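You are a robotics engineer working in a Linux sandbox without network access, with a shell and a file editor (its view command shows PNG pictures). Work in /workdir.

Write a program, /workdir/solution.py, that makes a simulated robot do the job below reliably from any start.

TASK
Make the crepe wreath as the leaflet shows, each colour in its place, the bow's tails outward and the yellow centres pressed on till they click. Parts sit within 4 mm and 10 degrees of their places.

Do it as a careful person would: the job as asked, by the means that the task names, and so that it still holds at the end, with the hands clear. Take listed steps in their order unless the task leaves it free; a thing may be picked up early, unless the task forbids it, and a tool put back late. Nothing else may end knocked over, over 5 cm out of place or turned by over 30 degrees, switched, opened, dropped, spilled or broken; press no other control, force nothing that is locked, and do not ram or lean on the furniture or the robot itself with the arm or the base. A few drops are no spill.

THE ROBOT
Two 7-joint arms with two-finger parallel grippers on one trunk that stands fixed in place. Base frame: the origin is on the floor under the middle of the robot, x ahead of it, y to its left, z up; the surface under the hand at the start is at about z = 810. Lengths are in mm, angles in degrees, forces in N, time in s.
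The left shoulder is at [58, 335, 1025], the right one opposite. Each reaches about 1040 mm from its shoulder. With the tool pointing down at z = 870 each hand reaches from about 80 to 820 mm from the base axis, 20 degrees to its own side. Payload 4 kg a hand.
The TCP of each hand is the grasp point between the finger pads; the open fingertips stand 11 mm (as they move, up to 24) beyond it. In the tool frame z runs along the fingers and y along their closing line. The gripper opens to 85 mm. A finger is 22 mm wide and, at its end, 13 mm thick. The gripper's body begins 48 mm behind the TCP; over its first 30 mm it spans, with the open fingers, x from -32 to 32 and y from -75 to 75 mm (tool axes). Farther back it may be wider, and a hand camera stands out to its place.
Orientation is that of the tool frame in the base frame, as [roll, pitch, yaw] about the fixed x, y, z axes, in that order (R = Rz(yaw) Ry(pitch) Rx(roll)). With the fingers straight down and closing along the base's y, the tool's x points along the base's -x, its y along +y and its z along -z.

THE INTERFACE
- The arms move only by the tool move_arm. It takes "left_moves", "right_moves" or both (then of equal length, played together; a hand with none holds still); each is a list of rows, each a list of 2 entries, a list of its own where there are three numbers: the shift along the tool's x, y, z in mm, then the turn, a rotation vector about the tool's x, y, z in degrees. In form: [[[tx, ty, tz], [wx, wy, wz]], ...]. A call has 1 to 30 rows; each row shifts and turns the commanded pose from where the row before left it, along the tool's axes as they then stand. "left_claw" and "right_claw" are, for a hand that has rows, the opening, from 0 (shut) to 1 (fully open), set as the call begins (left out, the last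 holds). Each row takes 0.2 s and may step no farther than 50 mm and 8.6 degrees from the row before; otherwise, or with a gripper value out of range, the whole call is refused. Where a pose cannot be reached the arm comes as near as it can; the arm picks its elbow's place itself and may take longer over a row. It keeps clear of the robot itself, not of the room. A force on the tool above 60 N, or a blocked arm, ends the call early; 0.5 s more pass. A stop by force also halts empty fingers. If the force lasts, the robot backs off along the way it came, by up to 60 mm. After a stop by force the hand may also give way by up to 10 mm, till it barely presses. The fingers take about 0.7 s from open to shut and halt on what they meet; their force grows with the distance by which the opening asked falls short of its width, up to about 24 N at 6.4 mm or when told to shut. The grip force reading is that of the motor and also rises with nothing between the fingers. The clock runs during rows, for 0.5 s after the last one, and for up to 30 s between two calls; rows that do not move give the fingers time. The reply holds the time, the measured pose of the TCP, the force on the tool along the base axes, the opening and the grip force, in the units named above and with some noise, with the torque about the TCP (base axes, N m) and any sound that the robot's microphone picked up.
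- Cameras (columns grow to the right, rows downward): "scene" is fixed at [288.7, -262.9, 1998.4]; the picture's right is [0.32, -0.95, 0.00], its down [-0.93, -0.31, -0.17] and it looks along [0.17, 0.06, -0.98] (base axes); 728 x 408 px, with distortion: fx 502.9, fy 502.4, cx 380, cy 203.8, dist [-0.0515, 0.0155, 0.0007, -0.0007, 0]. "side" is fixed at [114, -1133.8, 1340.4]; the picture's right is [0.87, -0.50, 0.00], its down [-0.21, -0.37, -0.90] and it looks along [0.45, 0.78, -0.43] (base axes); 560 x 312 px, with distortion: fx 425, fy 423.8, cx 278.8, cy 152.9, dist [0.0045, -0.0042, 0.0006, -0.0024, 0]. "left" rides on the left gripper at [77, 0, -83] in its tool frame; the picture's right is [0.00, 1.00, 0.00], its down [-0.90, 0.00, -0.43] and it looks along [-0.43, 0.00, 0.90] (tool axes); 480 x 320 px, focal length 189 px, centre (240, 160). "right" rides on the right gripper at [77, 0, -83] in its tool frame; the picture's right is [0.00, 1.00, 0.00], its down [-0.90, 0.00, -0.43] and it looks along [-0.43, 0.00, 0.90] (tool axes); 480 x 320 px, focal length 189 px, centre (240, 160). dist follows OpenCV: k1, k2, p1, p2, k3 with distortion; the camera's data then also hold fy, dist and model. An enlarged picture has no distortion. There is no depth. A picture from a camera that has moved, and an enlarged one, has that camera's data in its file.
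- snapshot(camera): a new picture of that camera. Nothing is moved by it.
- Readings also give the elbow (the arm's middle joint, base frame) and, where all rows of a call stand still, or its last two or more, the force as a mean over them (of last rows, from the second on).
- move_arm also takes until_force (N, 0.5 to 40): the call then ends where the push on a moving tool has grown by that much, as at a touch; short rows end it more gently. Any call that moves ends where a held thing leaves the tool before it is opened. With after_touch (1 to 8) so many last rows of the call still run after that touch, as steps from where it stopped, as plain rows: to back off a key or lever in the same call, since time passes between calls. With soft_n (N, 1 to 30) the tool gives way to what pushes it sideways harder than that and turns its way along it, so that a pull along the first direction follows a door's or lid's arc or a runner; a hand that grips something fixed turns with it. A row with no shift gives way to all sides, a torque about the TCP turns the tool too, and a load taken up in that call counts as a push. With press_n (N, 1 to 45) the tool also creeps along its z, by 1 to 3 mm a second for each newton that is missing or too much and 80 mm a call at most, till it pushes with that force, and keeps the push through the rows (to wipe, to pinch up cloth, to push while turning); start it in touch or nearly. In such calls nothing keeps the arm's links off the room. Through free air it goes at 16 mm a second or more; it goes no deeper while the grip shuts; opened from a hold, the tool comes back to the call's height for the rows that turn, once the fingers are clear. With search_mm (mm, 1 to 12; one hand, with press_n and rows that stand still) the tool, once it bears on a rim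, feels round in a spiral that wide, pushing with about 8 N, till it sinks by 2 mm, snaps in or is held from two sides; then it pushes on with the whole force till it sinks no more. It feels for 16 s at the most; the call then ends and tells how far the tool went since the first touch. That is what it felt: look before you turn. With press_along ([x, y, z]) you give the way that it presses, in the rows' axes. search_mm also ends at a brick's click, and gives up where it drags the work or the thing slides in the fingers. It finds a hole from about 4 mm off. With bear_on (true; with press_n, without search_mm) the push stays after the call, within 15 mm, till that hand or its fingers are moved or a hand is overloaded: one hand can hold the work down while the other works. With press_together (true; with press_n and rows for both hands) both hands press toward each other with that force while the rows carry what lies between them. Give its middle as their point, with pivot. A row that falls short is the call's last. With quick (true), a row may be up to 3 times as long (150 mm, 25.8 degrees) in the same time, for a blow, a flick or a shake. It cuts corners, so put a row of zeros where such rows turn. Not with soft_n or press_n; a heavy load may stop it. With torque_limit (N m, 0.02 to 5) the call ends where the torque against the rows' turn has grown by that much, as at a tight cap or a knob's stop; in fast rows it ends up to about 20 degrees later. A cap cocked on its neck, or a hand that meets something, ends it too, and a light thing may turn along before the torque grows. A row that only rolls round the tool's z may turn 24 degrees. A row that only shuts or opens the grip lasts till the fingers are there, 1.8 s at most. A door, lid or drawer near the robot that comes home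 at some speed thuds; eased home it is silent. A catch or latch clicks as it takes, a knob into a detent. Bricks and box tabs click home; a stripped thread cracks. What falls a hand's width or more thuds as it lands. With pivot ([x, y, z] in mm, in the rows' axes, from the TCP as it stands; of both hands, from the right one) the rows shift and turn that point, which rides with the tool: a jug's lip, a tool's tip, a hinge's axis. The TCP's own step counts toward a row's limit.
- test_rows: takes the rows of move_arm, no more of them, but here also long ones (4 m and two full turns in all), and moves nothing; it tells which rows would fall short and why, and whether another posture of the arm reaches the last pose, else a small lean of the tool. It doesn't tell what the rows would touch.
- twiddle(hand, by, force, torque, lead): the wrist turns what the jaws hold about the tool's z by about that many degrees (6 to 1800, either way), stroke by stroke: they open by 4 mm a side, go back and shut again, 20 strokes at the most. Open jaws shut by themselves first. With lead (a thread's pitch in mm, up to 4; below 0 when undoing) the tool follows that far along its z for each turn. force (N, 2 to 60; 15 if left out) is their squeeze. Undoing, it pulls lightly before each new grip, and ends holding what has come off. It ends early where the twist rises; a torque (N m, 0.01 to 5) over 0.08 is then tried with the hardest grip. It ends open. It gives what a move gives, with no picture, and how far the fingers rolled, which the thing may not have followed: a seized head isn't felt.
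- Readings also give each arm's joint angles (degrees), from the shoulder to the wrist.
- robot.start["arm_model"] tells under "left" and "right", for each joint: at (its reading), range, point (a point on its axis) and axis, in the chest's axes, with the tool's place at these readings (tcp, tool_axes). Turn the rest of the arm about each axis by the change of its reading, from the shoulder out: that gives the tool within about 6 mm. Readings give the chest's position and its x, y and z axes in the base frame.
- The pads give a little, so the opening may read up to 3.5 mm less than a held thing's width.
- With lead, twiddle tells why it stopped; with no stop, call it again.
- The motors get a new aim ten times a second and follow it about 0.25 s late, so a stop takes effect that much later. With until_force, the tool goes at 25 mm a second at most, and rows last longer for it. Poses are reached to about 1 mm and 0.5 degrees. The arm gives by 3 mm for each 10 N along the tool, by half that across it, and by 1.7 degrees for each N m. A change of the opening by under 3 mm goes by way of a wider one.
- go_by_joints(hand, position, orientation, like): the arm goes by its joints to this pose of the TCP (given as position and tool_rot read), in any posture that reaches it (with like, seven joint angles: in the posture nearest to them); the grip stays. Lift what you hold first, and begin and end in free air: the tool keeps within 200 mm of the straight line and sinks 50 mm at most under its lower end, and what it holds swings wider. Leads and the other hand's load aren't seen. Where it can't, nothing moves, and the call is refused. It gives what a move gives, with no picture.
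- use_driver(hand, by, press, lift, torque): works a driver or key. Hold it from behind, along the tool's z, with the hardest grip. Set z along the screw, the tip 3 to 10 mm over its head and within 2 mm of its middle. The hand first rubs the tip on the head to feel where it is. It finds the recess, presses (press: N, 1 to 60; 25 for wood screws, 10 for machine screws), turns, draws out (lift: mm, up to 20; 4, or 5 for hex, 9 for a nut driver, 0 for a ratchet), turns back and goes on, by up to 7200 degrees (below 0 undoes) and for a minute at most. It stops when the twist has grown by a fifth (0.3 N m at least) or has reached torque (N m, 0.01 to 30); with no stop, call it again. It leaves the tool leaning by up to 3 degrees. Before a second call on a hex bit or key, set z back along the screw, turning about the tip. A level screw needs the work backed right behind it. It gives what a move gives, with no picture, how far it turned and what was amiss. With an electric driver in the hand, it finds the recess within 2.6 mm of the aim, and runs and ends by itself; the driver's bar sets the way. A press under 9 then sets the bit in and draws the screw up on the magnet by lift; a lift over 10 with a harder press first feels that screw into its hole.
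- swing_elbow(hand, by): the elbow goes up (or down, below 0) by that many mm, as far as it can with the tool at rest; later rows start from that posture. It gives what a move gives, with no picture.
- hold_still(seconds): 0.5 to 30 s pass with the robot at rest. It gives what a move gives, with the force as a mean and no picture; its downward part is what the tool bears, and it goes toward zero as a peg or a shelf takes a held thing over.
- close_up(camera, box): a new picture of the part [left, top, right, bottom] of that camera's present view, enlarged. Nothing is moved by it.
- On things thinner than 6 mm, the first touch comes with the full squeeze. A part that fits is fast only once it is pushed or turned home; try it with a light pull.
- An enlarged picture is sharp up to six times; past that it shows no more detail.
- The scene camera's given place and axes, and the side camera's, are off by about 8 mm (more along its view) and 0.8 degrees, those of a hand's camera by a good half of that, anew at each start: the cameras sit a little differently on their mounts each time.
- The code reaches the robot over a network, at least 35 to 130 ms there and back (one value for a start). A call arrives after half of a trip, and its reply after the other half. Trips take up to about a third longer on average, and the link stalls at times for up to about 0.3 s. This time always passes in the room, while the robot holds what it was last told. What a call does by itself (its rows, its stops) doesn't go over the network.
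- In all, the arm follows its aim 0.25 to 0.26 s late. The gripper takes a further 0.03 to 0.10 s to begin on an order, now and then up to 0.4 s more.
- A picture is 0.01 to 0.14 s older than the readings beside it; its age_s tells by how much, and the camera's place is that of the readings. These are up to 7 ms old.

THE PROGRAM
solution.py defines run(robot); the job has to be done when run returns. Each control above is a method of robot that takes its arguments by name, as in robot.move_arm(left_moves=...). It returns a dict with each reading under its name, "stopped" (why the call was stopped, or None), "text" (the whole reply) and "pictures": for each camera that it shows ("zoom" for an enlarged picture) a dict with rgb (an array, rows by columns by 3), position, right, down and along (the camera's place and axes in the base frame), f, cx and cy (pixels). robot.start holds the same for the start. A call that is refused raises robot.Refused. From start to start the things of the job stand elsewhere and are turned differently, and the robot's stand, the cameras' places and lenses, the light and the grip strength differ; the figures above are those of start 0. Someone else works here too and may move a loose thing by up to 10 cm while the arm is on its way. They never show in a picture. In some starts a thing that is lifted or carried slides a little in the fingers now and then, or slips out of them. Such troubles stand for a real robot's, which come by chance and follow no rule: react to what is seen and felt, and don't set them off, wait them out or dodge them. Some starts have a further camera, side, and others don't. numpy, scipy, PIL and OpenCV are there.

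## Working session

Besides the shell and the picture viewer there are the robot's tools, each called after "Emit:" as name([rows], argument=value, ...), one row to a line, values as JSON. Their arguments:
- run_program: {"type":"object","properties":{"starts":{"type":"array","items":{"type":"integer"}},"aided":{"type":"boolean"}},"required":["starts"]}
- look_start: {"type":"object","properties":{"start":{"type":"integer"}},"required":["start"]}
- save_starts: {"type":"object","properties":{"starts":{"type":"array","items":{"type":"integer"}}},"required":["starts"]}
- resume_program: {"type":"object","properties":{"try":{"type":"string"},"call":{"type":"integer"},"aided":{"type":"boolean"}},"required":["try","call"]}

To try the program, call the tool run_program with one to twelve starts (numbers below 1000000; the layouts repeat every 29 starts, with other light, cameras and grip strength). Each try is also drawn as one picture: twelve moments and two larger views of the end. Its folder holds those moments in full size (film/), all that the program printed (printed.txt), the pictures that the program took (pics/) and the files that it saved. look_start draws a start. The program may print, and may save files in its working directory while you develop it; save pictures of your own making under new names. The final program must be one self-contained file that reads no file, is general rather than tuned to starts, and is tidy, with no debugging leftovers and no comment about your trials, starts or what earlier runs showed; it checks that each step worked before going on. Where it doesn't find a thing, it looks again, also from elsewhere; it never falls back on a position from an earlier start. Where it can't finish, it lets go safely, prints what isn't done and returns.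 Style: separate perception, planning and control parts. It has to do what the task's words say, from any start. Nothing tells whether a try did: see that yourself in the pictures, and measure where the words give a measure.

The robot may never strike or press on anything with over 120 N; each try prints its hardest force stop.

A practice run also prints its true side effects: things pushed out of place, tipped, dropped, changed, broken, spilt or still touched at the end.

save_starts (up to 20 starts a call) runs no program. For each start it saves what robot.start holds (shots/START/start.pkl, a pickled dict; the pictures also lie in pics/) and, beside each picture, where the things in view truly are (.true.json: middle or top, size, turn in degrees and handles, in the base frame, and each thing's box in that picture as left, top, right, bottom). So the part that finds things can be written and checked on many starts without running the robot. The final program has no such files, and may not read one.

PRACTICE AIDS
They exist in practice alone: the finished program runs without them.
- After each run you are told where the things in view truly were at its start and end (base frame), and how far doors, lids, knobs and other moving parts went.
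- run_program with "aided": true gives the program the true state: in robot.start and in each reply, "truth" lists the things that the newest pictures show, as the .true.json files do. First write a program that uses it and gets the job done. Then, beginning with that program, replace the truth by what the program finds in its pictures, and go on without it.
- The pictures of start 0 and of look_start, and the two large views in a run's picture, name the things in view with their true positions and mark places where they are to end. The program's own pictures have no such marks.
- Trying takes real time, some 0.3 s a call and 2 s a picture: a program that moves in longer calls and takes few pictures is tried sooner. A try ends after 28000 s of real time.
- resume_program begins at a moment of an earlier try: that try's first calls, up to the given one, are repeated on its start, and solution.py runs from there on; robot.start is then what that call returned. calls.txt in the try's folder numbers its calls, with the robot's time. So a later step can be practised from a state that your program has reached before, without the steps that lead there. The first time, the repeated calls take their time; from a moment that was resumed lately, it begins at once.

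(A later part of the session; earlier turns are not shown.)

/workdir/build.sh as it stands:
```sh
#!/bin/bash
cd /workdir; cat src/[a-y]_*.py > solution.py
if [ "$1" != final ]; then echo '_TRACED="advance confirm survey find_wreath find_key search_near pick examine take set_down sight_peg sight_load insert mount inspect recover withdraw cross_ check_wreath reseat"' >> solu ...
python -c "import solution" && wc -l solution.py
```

```bash
cd /workdir; cat devtail.py; echo ------; cat droptail.py; echo ------; cat dev.py; echo -----; cat stats.py; echo -----; cat t10.py; echo -----; cat fallen.py; echo ----; cat dry.py
```

```text
# ---------------- development only ----------------
import pickle, time, builtins, traceback, functools, copyreg
np.set_printoptions(suppress=True, precision=1, linewidth=250)
_S = dict(n=0, clock=0, truth=[], t0=time.time(), ev=[])
def _log(*a):
    with open('log.txt', 'a') as f: builtins.print('%.0f' % _S['clock'], *a, file=f)
def _enc(x):
    if isinstance(x, View): return ('V', cv2.imencode('.jpg', x.rgb.astype(np.uint8), [1, 98, cv2.IMWRITE_JPEG_SAMPLING_FACTOR, cv2.IMWRITE_JPEG_SAMPLING_FACTOR_444])[1], x.focal, x.middle, _enc(x.camera), np.packbits(x.open))
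    if isinstance(x, Pose): return ('P', x.p, x.R)
    if isinstance(x, Kind): return ('K', KINDS.index(x))
    if isinstance(x, Part): return ('T', _enc(x.kind), _enc(x.pose), x.score, x.moves)
    if isinstance(x, Scene): return ('S', _enc(x.leaflet), _enc(x.ring), _enc(x.mounted), _enc(x.loose), x.outline)
    if isinstance(x, (list, tuple)): return ('L', [_enc(i) for i in x])
    return ('X', x)
def _fmt(x):
    if isinstance(x, Pose): return '%s y%.1f' % (x.p, x.yaw) if x.lean < 1 else '%s r%s' % (x.p, turn_vector(x.R))
    if isinstance(x, Kind): return x.name
    if isinstance(x, Part): return '%s%s:%.2f' % (x.kind.name[:3], x.pose.p[:2].astype(int), x.score)
    if isinstance(x, Hand): return x.side
    if isinstance(x, Pick): return 'c%.1f %s %s g%d %s %s' % (x.cost, x.side, _fmt(x.part), x.grip.heading, x.stance, x.onward)
    if isinstance(x, (list, tuple)): return '(' + ' '.join(_fmt(i) for i in x[:24]) + ')'
    if isinstance(x, (float, np.floating)): return '%.2f' % x
    if isinstance(x, (View, Scene, Job, Grip, dict)): return ''
    return str(x)
def _record(name):
    f = globals()[name]
    def g(*a):
        r = f(*a); _S['n'] += 1
        pickle.dump((_enc(a), _enc(r), _S['truth']), open('v%03d_%s.pkl' % (_S['n'], name), 'wb'))
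        _log('   v%03d' % _S['n'], name, _fmt(r)); return r
    globals()[name] = g
for _n in ('fit_lying', 'fit_held', 'fit_peg', 'fit_wreath', 'key_likeness', 'spot_wreath', 'find_parts', 'find_leaflet'): _record(_n)
def _trace(cls, name, args=True):
    f = getattr(cls, name)
    def g(self, *a, **k):
        _log('>', name, _fmt(a) if args else '', k or '')
        try: r = f(self, *a, **k)
        except Setback as e:
            if not getattr(e, 'seen', 0): _log('SETBACK', name, e); _S['ev'].append('%.0f:%s' % (_S['clock'], e)); e.seen = 1
            raise
        if r is not None: _log('<', name, _fmt(r))
        if r is False: _S['ev'].append('%.0f:%s' % (_S['clock'], name))
        return r
    setattr(cls, name, g)
for _n in _TRACED.split():
    if hasattr(Job, _n): _trace(Job, _n)
_pp = plan_pick
def plan_pick(scene, *a):
    r = _pp(scene, *a); _log('   plan', _fmt(r)); pickle.dump(_enc(scene), open('scene_%04d.pkl' % _S['clock'], 'wb')); return r
_cm = camera_mount
def camera_mount(p):
    r = _cm(p); _log('   mount', r[0].p - CAMERA.p, '%.2f' % r[1]); return r
class _Robot:
    def __init__(s, r): s.r = r; s.start = r.start; s.Refused = r.Refused; s.n = 0
    def __getattr__(s, name):
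        def g(**k):
            o = getattr(s.r, name)(**k); s.n += 1
            if 'clock' in o: _S['clock'] = o['clock']
            if o.get('truth'): _S['truth'] = o['truth']
            if name not in ('snapshot', 'close_up'):
                h = k.get('hand') or ('left' if 'left_moves' in k else 'right')
                R = Rotation.from_euler('xyz', o[h + '_tool_rot'], degrees=True).as_matrix()
                heard = [l for l in o['text'].split('\n') if 'heard' in l or 'search' in l or 'felt' in l]
                _log('      #%d' % s.n, name[:4], h[0], len(k.get(h + '_moves', [])), {q: round(v, 2) for q, v in k.items() if isinstance(v, (int, float))} or '', stance_of(Pose(o[h + '_position'], R)), 'F', o[h + '_contact_force'], 'w', o[h + '_grip_width'], 'j', np.array(o[h + '_joint angles']).astype(int), (o['stopped'] or '')[:110], *heard)
            return o
        return g
_run = run
def run(robot):
    _Job = Job.__init__
    def init(self, r): _Job(self, r); _S['job'] = self
    Job.__init__ = init
    try: _run(_Robot(robot))
    except Exception: _log(traceback.format_exc()); raise
    finally:
        builtins.print('dev: mounted', len(_S['job'].scene.mounted), 'real %.0f cpu %.0f' % (time.time() - _S['t0'], time.process_time()), '; '.join(_S['ev'])[:500])
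        _log('END', len(_S['job'].scene.mounted), _S['ev'])
------

# ---- data collection on dropped parts
SCEN={(575,-302):(0,'bLLLL'),(645,-269):(0,'F'),(571,-280):(1,'LLLLLL'),(688,-194):(4,'LLLPWO'),(623,-231):(7,'PWOPWO'),(566,-176):(7,'OWPOWPC'),
      (580,-136):(10,'PWOCCC'),(550,-244):(13,'CCCCCC'),(608,-200):(13,'CCCCCC'),(580,-151):(15,'CCCC'),(658,-200):(0,'T'),(714,-176):(0,'F')}
def _work(self):
    rt=[t for t in self.hands['left'].robot.start['truth'] if 'ring' in t['name']][0]['centre']
    n,what=SCEN[min(SCEN,key=lambda k:apart(k,rt))]
    rng=np.random.default_rng(int(rt[0]));sc=self.scene;K=dict(b=BOW,L=LEAF,P=PINK,W=WHITE,O=ORANGE,C=CENTRE)
    allsteps=sc.steps_left;sc.steps_left=lambda:[s for s in STEPS[:n] if s not in sc.mounted]
    ah=Scene.at_hand
    def at_hand(kind):
        sl=sc.steps_left;sc.steps_left=allsteps;r=ah(sc,kind);sc.steps_left=sl;return r
    sc.at_hand=at_hand
    self.survey();_work0(self);mode=what if what in 'FT' else 'W'
    if mode=='F': what='bLPWOCCLC'
    if mode=='T': what='bLLPWOCC'
    for i,ch in enumerate(what):
      try:
        kind=K[ch];ps=[p for p in sc.at_hand(kind) if apart(p.pose.p,UP)<760] or sc.at_hand(kind)
        if mode=='F':
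            part=min(ps,key=lambda p:apart(p.pose.p,[550,-200]));hand=min(self.hands.values(),key=lambda h:apart(h.shoulder,part.pose.p))
            grips,gr=grasps_of(kind);ok=[j for j in range(len(gr)) if gr[j][4]==55 and (kind is not LEAF or gr[j][3]%180==0)]
            st=on_frames([part.pose],gr[ok])[0];c=station_cost(hand.shoulder,st,Obstacles(sc,without=part),CRUISE);j=c.argmin()
            if c[j]>TOO_COSTLY: continue
            self.travel(hand,moved(st[j],70*UP),85);part=self.examine(hand,part);s=on_frames([part.pose],gr[ok])[0][j]
            self.travel(hand,moved(s,64*UP),grips[ok[j]].opening);self.take(hand,part,grips[ok[j]],s)
            tilt=-58 if ch!='C' else rng.choice([-58,-40,-30]);at=part.pose.p
            cand=grid([at[0]],[at[1]],[TABLE_Z+100],HEADINGS,[tilt]);c=strain(hand.shoulder,cand)+effort(hand.shoulder,cand*[1,1,1,1,0],Obstacles(sc),hand_spheres(31))
            g=cand[c.argmin()];_log('FLIP',g,c.min());hand.rise_to(110)
            mid=g*[1,1,1,1,0]+[0,0,50,0,0];self.travel(hand,mid);hand.go(g+[0,0,50,0,0]);hand.go(g);hand.load=None;hand.wait(5,60);hand.go(g+[0,0,50,0,0]);hand.go(mid)
        else:
            hand,_=self.pick(ps,None)
            if mode=='W': at=sc.ring@(rng.uniform(65,135)*toward((i*151+rng.uniform(-25,25))%360))
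            else:
                o=[p for p in sc.sure_parts() if apart(p.pose.p,hand.shoulder)<700 and p.kind is not CENTRE];o=o[rng.integers(len(o))];at=o.pose.p+rng.uniform(5,35)*toward(rng.uniform(0,360));sc.loose.remove(o);_keep=o
            off=(hand.pose@hand.load.pose).p-hand.pose.p
            cand=grid([at[0]],[at[1]],[TABLE_Z+CRUISE+32],HEADINGS,[hand.stance[4]]);c=station_cost(hand.shoulder,cand,Obstacles(sc),0);g=cand[c.argmin()]
            if c.min()>TOO_COSTLY: self.set_down(hand,hand.side);continue
            d=toward(g[3]+rng.choice([-90,90]));self.travel(hand,moved(g,-30*d));hand.load=None;hand.follow(np.array([moved(g,d*x) for x in (-10,10,30,50)]),40)
        kn=_enc(sc);shots=[]
        for k in range(3):
            pic=self.look_from_above(hand,np.r_[at[:2],TABLE_Z]);T=_S['truth']
            nm={'b':'bow','L':'leaf','P':'pink','W':'white','O':'orange','C':'centre'}[ch]
            known=[p.pose.p for p in sc.loose if p.kind is kind]+[sc.seat(*m).p for m in sc.mounted if m[0] is kind]+_S.setdefault('dr',[])
            c=[t for t in T if nm in t['name'] and all(apart(t['centre'],q)>(25 if kind is BOW else 6) for q in known)]
            tt=min(c,key=lambda t:apart(t['centre'],at)) if c else None
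            if tt and apart(tt['centre'],at)>160: tt=None
            mid=np.array(tt['centre']) if tt else np.r_[at[:2],830]
            z=hand.close_up(mid+circle(kind.radius+25 if tt else 90,0))
            shots.append((_enc(hand.view(pic,sc.card_solids())),_enc(hand.view(z,sc.card_solids())),tt,T))
        if tt: _S['dr'].append(np.array(tt['centre']))
        _log('DROP',i,kind.name,at,tt);pickle.dump((kn,KINDS.index(kind),at,shots),open('drop%d.pkl'%i,'wb'))
      except Setback as e:
        _log('skip',e)
        with suppress(Setback): self.recover()
    sc.steps_left=lambda:[]
_work0=Job.work;Job.work=_work
------
import glob,pickle,os,sys
_src=''.join(open(f).read() for f in sorted(glob.glob('/workdir/src/[a-y]_*.py')))
open('/workdir/_all.py','w').write(_src)
from _all import *
np.set_printoptions(suppress=True,precision=2,linewidth=200)
def load(f): return pickle.load(open(f+'.pkl','rb'))
def show(view,shape,pose,s=2,col=(0,255,255),im=None):
    if im is None: im=cv2.resize(view.rgb.astype(np.uint8),None,fx=s,fy=s,interpolation=cv2.INTER_CUBIC)
    P,_=visible_edges(view,shape,pose)
    for u in view.project(pose@P)*s: cv2.circle(im,(int(u[0]),int(u[1])),1,col,-1)
    return im
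def sheet(ims,cols,out='/workdir/m.png',w=None):
    ims=list(ims)
    if w: ims=[cv2.resize(i,(w,w*i.shape[0]//i.shape[1]),interpolation=cv2.INTER_AREA) for i in ims]
    while len(ims)%cols: ims.append(ims[0]*0)
    cv2.imwrite(out,np.vstack([np.hstack(ims[i:i+cols]) for i in range(0,len(ims),cols)])[...,::-1])
def dec(e):
    t=e[0]
    if t=='V':
        rgb=cv2.imdecode(e[1],1);v=View(dict(rgb=rgb,f=e[2],cx=e[3][0],cy=e[3][1]),dec(e[4]));v.open=np.unpackbits(e[5])[:v.open.size].reshape(v.open.shape);return v
    if t=='P': return Pose(e[1],e[2])
    if t=='K': return KINDS[e[1]]
    if t=='T': return Part(dec(e[1]),dec(e[2]),e[3],e[4])
    if t=='S': return Scene(dec(e[1]),dec(e[2]),[tuple(m) for m in dec(e[3])],dec(e[4]),e[5])
    if t=='L': return [dec(i) for i in e[1]]
    return e[1]
def rec(f):
    a,r,t=pickle.load(open(f,'rb'));return dec(a),dec(r),t
def vis(f,s=1):
    a,r,t=rec(f);n=f.split('/')[-1][5:-4];v=a[0]
    if n in('fit_lying','fit_held','fit_seated'): im=show(v,a[1].shape,r[0],s)
    elif n in('fit_peg','fit_wreath'): im=show(v,wreath_shape([tuple(m) for m in a[1]]),r[0],s)
    elif n=='key_likeness': im=show(v,KEY,a[1],s)
    else:
        v=v[0] if isinstance(v,list) else v;im=cv2.resize(v.rgb.astype(np.uint8),None,fx=s,fy=s)
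        if n=='find_parts':
            for p in r: u=v.project(p.pose.p)*s;cv2.putText(im,p.kind.name[:2]+'%d'%(p.score*100),(int(u[0]),int(u[1])),0,.4,(0,0,255))
    cv2.putText(im,f.split('/')[-2][4:]+' '+f.split('/')[-1][:-4],(4,14),0,.5,(255,255,255));return im
def views(run,nums,cols=4,s=1,w=None):
    sheet([vis(glob.glob(f'runs/{run}/v{n:03d}_*')[0],s) for n in nums],cols,w=w)
def over(v,L,s=1.5):
    im=cv2.resize(v.rgb.astype(np.uint8),None,fx=s,fy=s);P=CARD_STAND
    for a in P:
        for b in P:
            pts=L@(a+np.linspace(0,1,40)[:,None]*(b-a));q=v.camera.inverse()@pts
            if (abs(a-b)>1).sum()==1 or abs((a-b)[1])<1:
                for u in v.project(pts[q[:,2]>20])*s: cv2.circle(im,(int(u[0]),int(u[1])),1,(0,255,255),-1)
    return im
-----
import re,sys,glob,numpy as np,collections
np.set_printoptions(suppress=True,precision=2,linewidth=200)
D=collections.defaultdict(list)
for f in sorted(sum((glob.glob(f'runs/{r}*/log.txt') for r in sys.argv[1:]),[])):
    ctx=kind='';tag=f.split('/')[1]
    for l in open(f):
        m=re.match(r'\d+ > (\w+) \((.*)',l)
        if m:
            ctx=m[1]
            if ctx in('examine','take'): kind=m[2].split()[1][:3]
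        m=re.match(r'\d+ +v(\d+) (fit_\w+|find_leaflet) \((.*)\)$',l)
        if m:
            w=m[3].split();at=f'{tag[:3]}_{tag[9:]}v{m[1]}'
            if m[2]=='fit_peg': D[ctx,'ring',kind].append((float(w[-2]),at));D[ctx,'peg',kind].append((float(w[-1]),at))
            elif m[2]=='find_leaflet': D['leaflet','',''].append((float(w[0]),at))
            else: D[ctx,m[2],kind if 'wre' not in m[2] else ''].append((float(w[-1]),at))
G=collections.defaultdict(list)
for k,v in D.items(): G[k[0],k[1],{'pin':'blo','whi':'blo','ora':'blo'}.get(k[2],k[2])]+=v
for k in sorted(G):
    v=sorted(G[k]);print(*k,len(v),'med %.2f'%v[len(v)//2][0],' '.join('%.2f@%s'%x for x in v[:3] if x[0]<.75) or 'min %.2f'%v[0][0])
-----
from dev import *
def cases():
    for f in sorted(glob.glob('runs/013_start*/drop*.pkl')):
        kn,k,at,shots=pickle.load(open(f,'rb'))
        yield f[14:-4].replace('/drop','_'),dec(kn),KINDS[k],at,[(dec(w),dec(z),tt,T) for w,z,tt,T in shots]
if __name__=='__main__':
    ims=[]
    for name,sc,kind,at,shots in cases():
        tt=([s[2] for s in shots if s[2]] or [None])[0]
        im=shots[0][1].rgb.astype(np.uint8)[:,80:400].copy()
        cv2.putText(im,f"{name} {tt['tilt'] if tt else '?'}",(4,26),0,.9,(255,255,255),2);ims.append(im)
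    print(len(ims));sheet(ims,9,w=200)
-----
from dev import *
from t10 import cases

def colour_evidence(view, kind, lookalikes):
    """Per pixel, 1 for the kind's colours and -1 for others; 0 on things that share its colours."""
    table = table_colour(view) + 10
    own = {piece.colour for piece in kind.shape} - {None}
    others = {piece.colour for other in KINDS for piece in other.shape} - own - {None} | {WOOD, RING_GREEN}
    tone = tones(np.log((view.smooth + 10) / table))

    def nearest(colours):
        palette = tones(np.minimum(list(colours), np.log(265 / table)))
        return np.linalg.norm((tone[..., None, :] - palette) * [1, 1, 0.4], axis=-1).min(-1)

    telling = view.open.copy()
    for points in lookalikes:
        view.cover(telling, points[view.outline(points)], 3)
    return (np.tanh((nearest(others) - nearest(own)) / 0.06) * telling).astype(np.float32)

def lookalikes(sc,kind):
    poses=[p.pose for p in sc.loose if p.kind is kind]+[sc.seat(*m) for m in sc.mounted if m[0] is kind]
    return [pose@piece.points for pose in poses for piece in kind.shape if piece.colour]
if __name__=='__main__':
    ims=[]
    for name,sc,kind,at,shots in cases():
        if name not in '1_0 1_3 11_0 11_2 11_5 18_1 18_3 18_5 19_2 22_4 7_0 7_2 8_4 8_6 19_1 2_5 25_2 23_2'.split(): continue
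        for v in shots[0][:2]:
            e=colour_evidence(v,kind,lookalikes(sc,kind))
            im=np.repeat((e*127+128).astype(np.uint8)[...,None],3,2)
            cv2.putText(im,name,(4,26),0,.9,(255,255,0),2);ims.append(im)
    sheet(ims,6,w=300)
----
# dry run of the planner on true layouts
from dev import *
import _all,time,sys
from tr import truth
from t7 import NAME
SH={'left':np.array([58,335,1025.]),'right':np.array([58,-335,1025.])}
def scene_of(st):
    T=truth(st);rt=[t for t in T if 'ring' in t['name']][0];ring=Pose.level([*rt['centre'][:2],810],rt['yaw']-90)
    if os.path.exists(f'scene{st}.pkl'):
        L,LR,Rp,RR,P=pickle.load(open(f'scene{st}.pkl','rb'));S=Scene(Pose(L,LR),ring);S.loose=[Part(KINDS[k],Pose(p,R),s) for k,p,R,s in P];S.loose=S.sure_parts()
    S.outline=np.vstack([S.ring@circle(120,0)]+[p.pose.p for p in S.sure_parts()]);return S
def dry(st):
    S=scene_of(st);at={s:np.array([290,500*g,1140,15*g,0.]) for s,g in (('left',1),('right',-1))};park=dict(at);out=[];t0=time.time()
    def go(side,goal):
        worst=0
        for o,g in [(o,park[o]) for o in at if o!=side and apart(at[o],park[o])>40]+[(side,goal)]:
            c,p=plan_route(SH[o],at[o],g,Obstacles(S),hand_spheres(40));at[o]=g;worst=max(worst,c)
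        return worst
    v=[plan_vantage(S,SH['right'],S.ring.p,d,sd)[0] for d in (340,420) for sd in (1,-1)]
    for kind,peg in STEPS:
        for it in range(5):
            bl=in_the_way(S,kind,peg);sg=[p for p in bl if p.kind is not kind or len(bl)>1]
            P=plan_pick(S,SH,SH,sg[:1],None) if sg else plan_pick(S,SH,SH,bl or S.at_hand(kind),peg)
            w=go(P.side,moved(P.stance,70*UP));S.loose.remove(P.part);g=stance_of(P.part.pose.inverse()@pose_of(P.stance))[None]
            tag=f"{P.part.kind.name[:2]}{peg}{P.side[0]}t{P.stance[4]:.0f}c{P.cost:.0f}"
            if P.onward:
                c,s=plan_spots(S,SH[P.side],P.part,g,SH[P.onward]);s=s[best_of(c)];w=max(w,go(P.side,moved(s,64*UP)));q=pose_of(s)@pose_of(g[0]).inverse()
                P.part.pose=Pose.level(q.p,q.yaw);P.part.moves+=1;S.loose.append(P.part);out.append(tag+('>>' if sg else '>')+(f'!{w:.0f}' if w>5 else ''))
            else:
                c,s,l=plan_seats(S,SH[P.side],kind,peg,g);b=best_of(c);w=max(w,go(P.side,l[b]));w=max(w,go(P.side,moved(s[b],(50-kind.seat)*UP)));S.mounted.append((kind,peg));out.append(tag+(f'!{w:.0f}' if w>5 else ''));break
        else: out.append('STUCK');break
    print(st,np.round(v),' '.join(out),'%.0fs'%(time.time()-t0),flush=True)
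if __name__=='__main__':
    for st in sys.argv[1:]: dry(int(st))
```

```bash
cd /workdir; ./build.sh; python dry.py 0 2>&1 | tail -30; df -h /workdir | tail -1; du -sh runs
```

```text
1695 solution.py
0 [0. 0. 0. 0.] bo0rt0c1 le1rt0c0 le2rt0c0 ye3rt16c2>> le3rt0c0 le4rt16c2 le5lt8c1 le6rt16c2 pi1rt0c1 wh2rt0c1 or3rt0c1 pi4lt16c2 wh5lt0c1 or6lt0c1 ye1rt0c0 ye2rt0c0 ye3rt0c0 ye4rt0c0 ye5lt0c0 ye6rt16c3 16s
/dev/vda        252G  2.9G   79G   4% /
1.4G	runs
```

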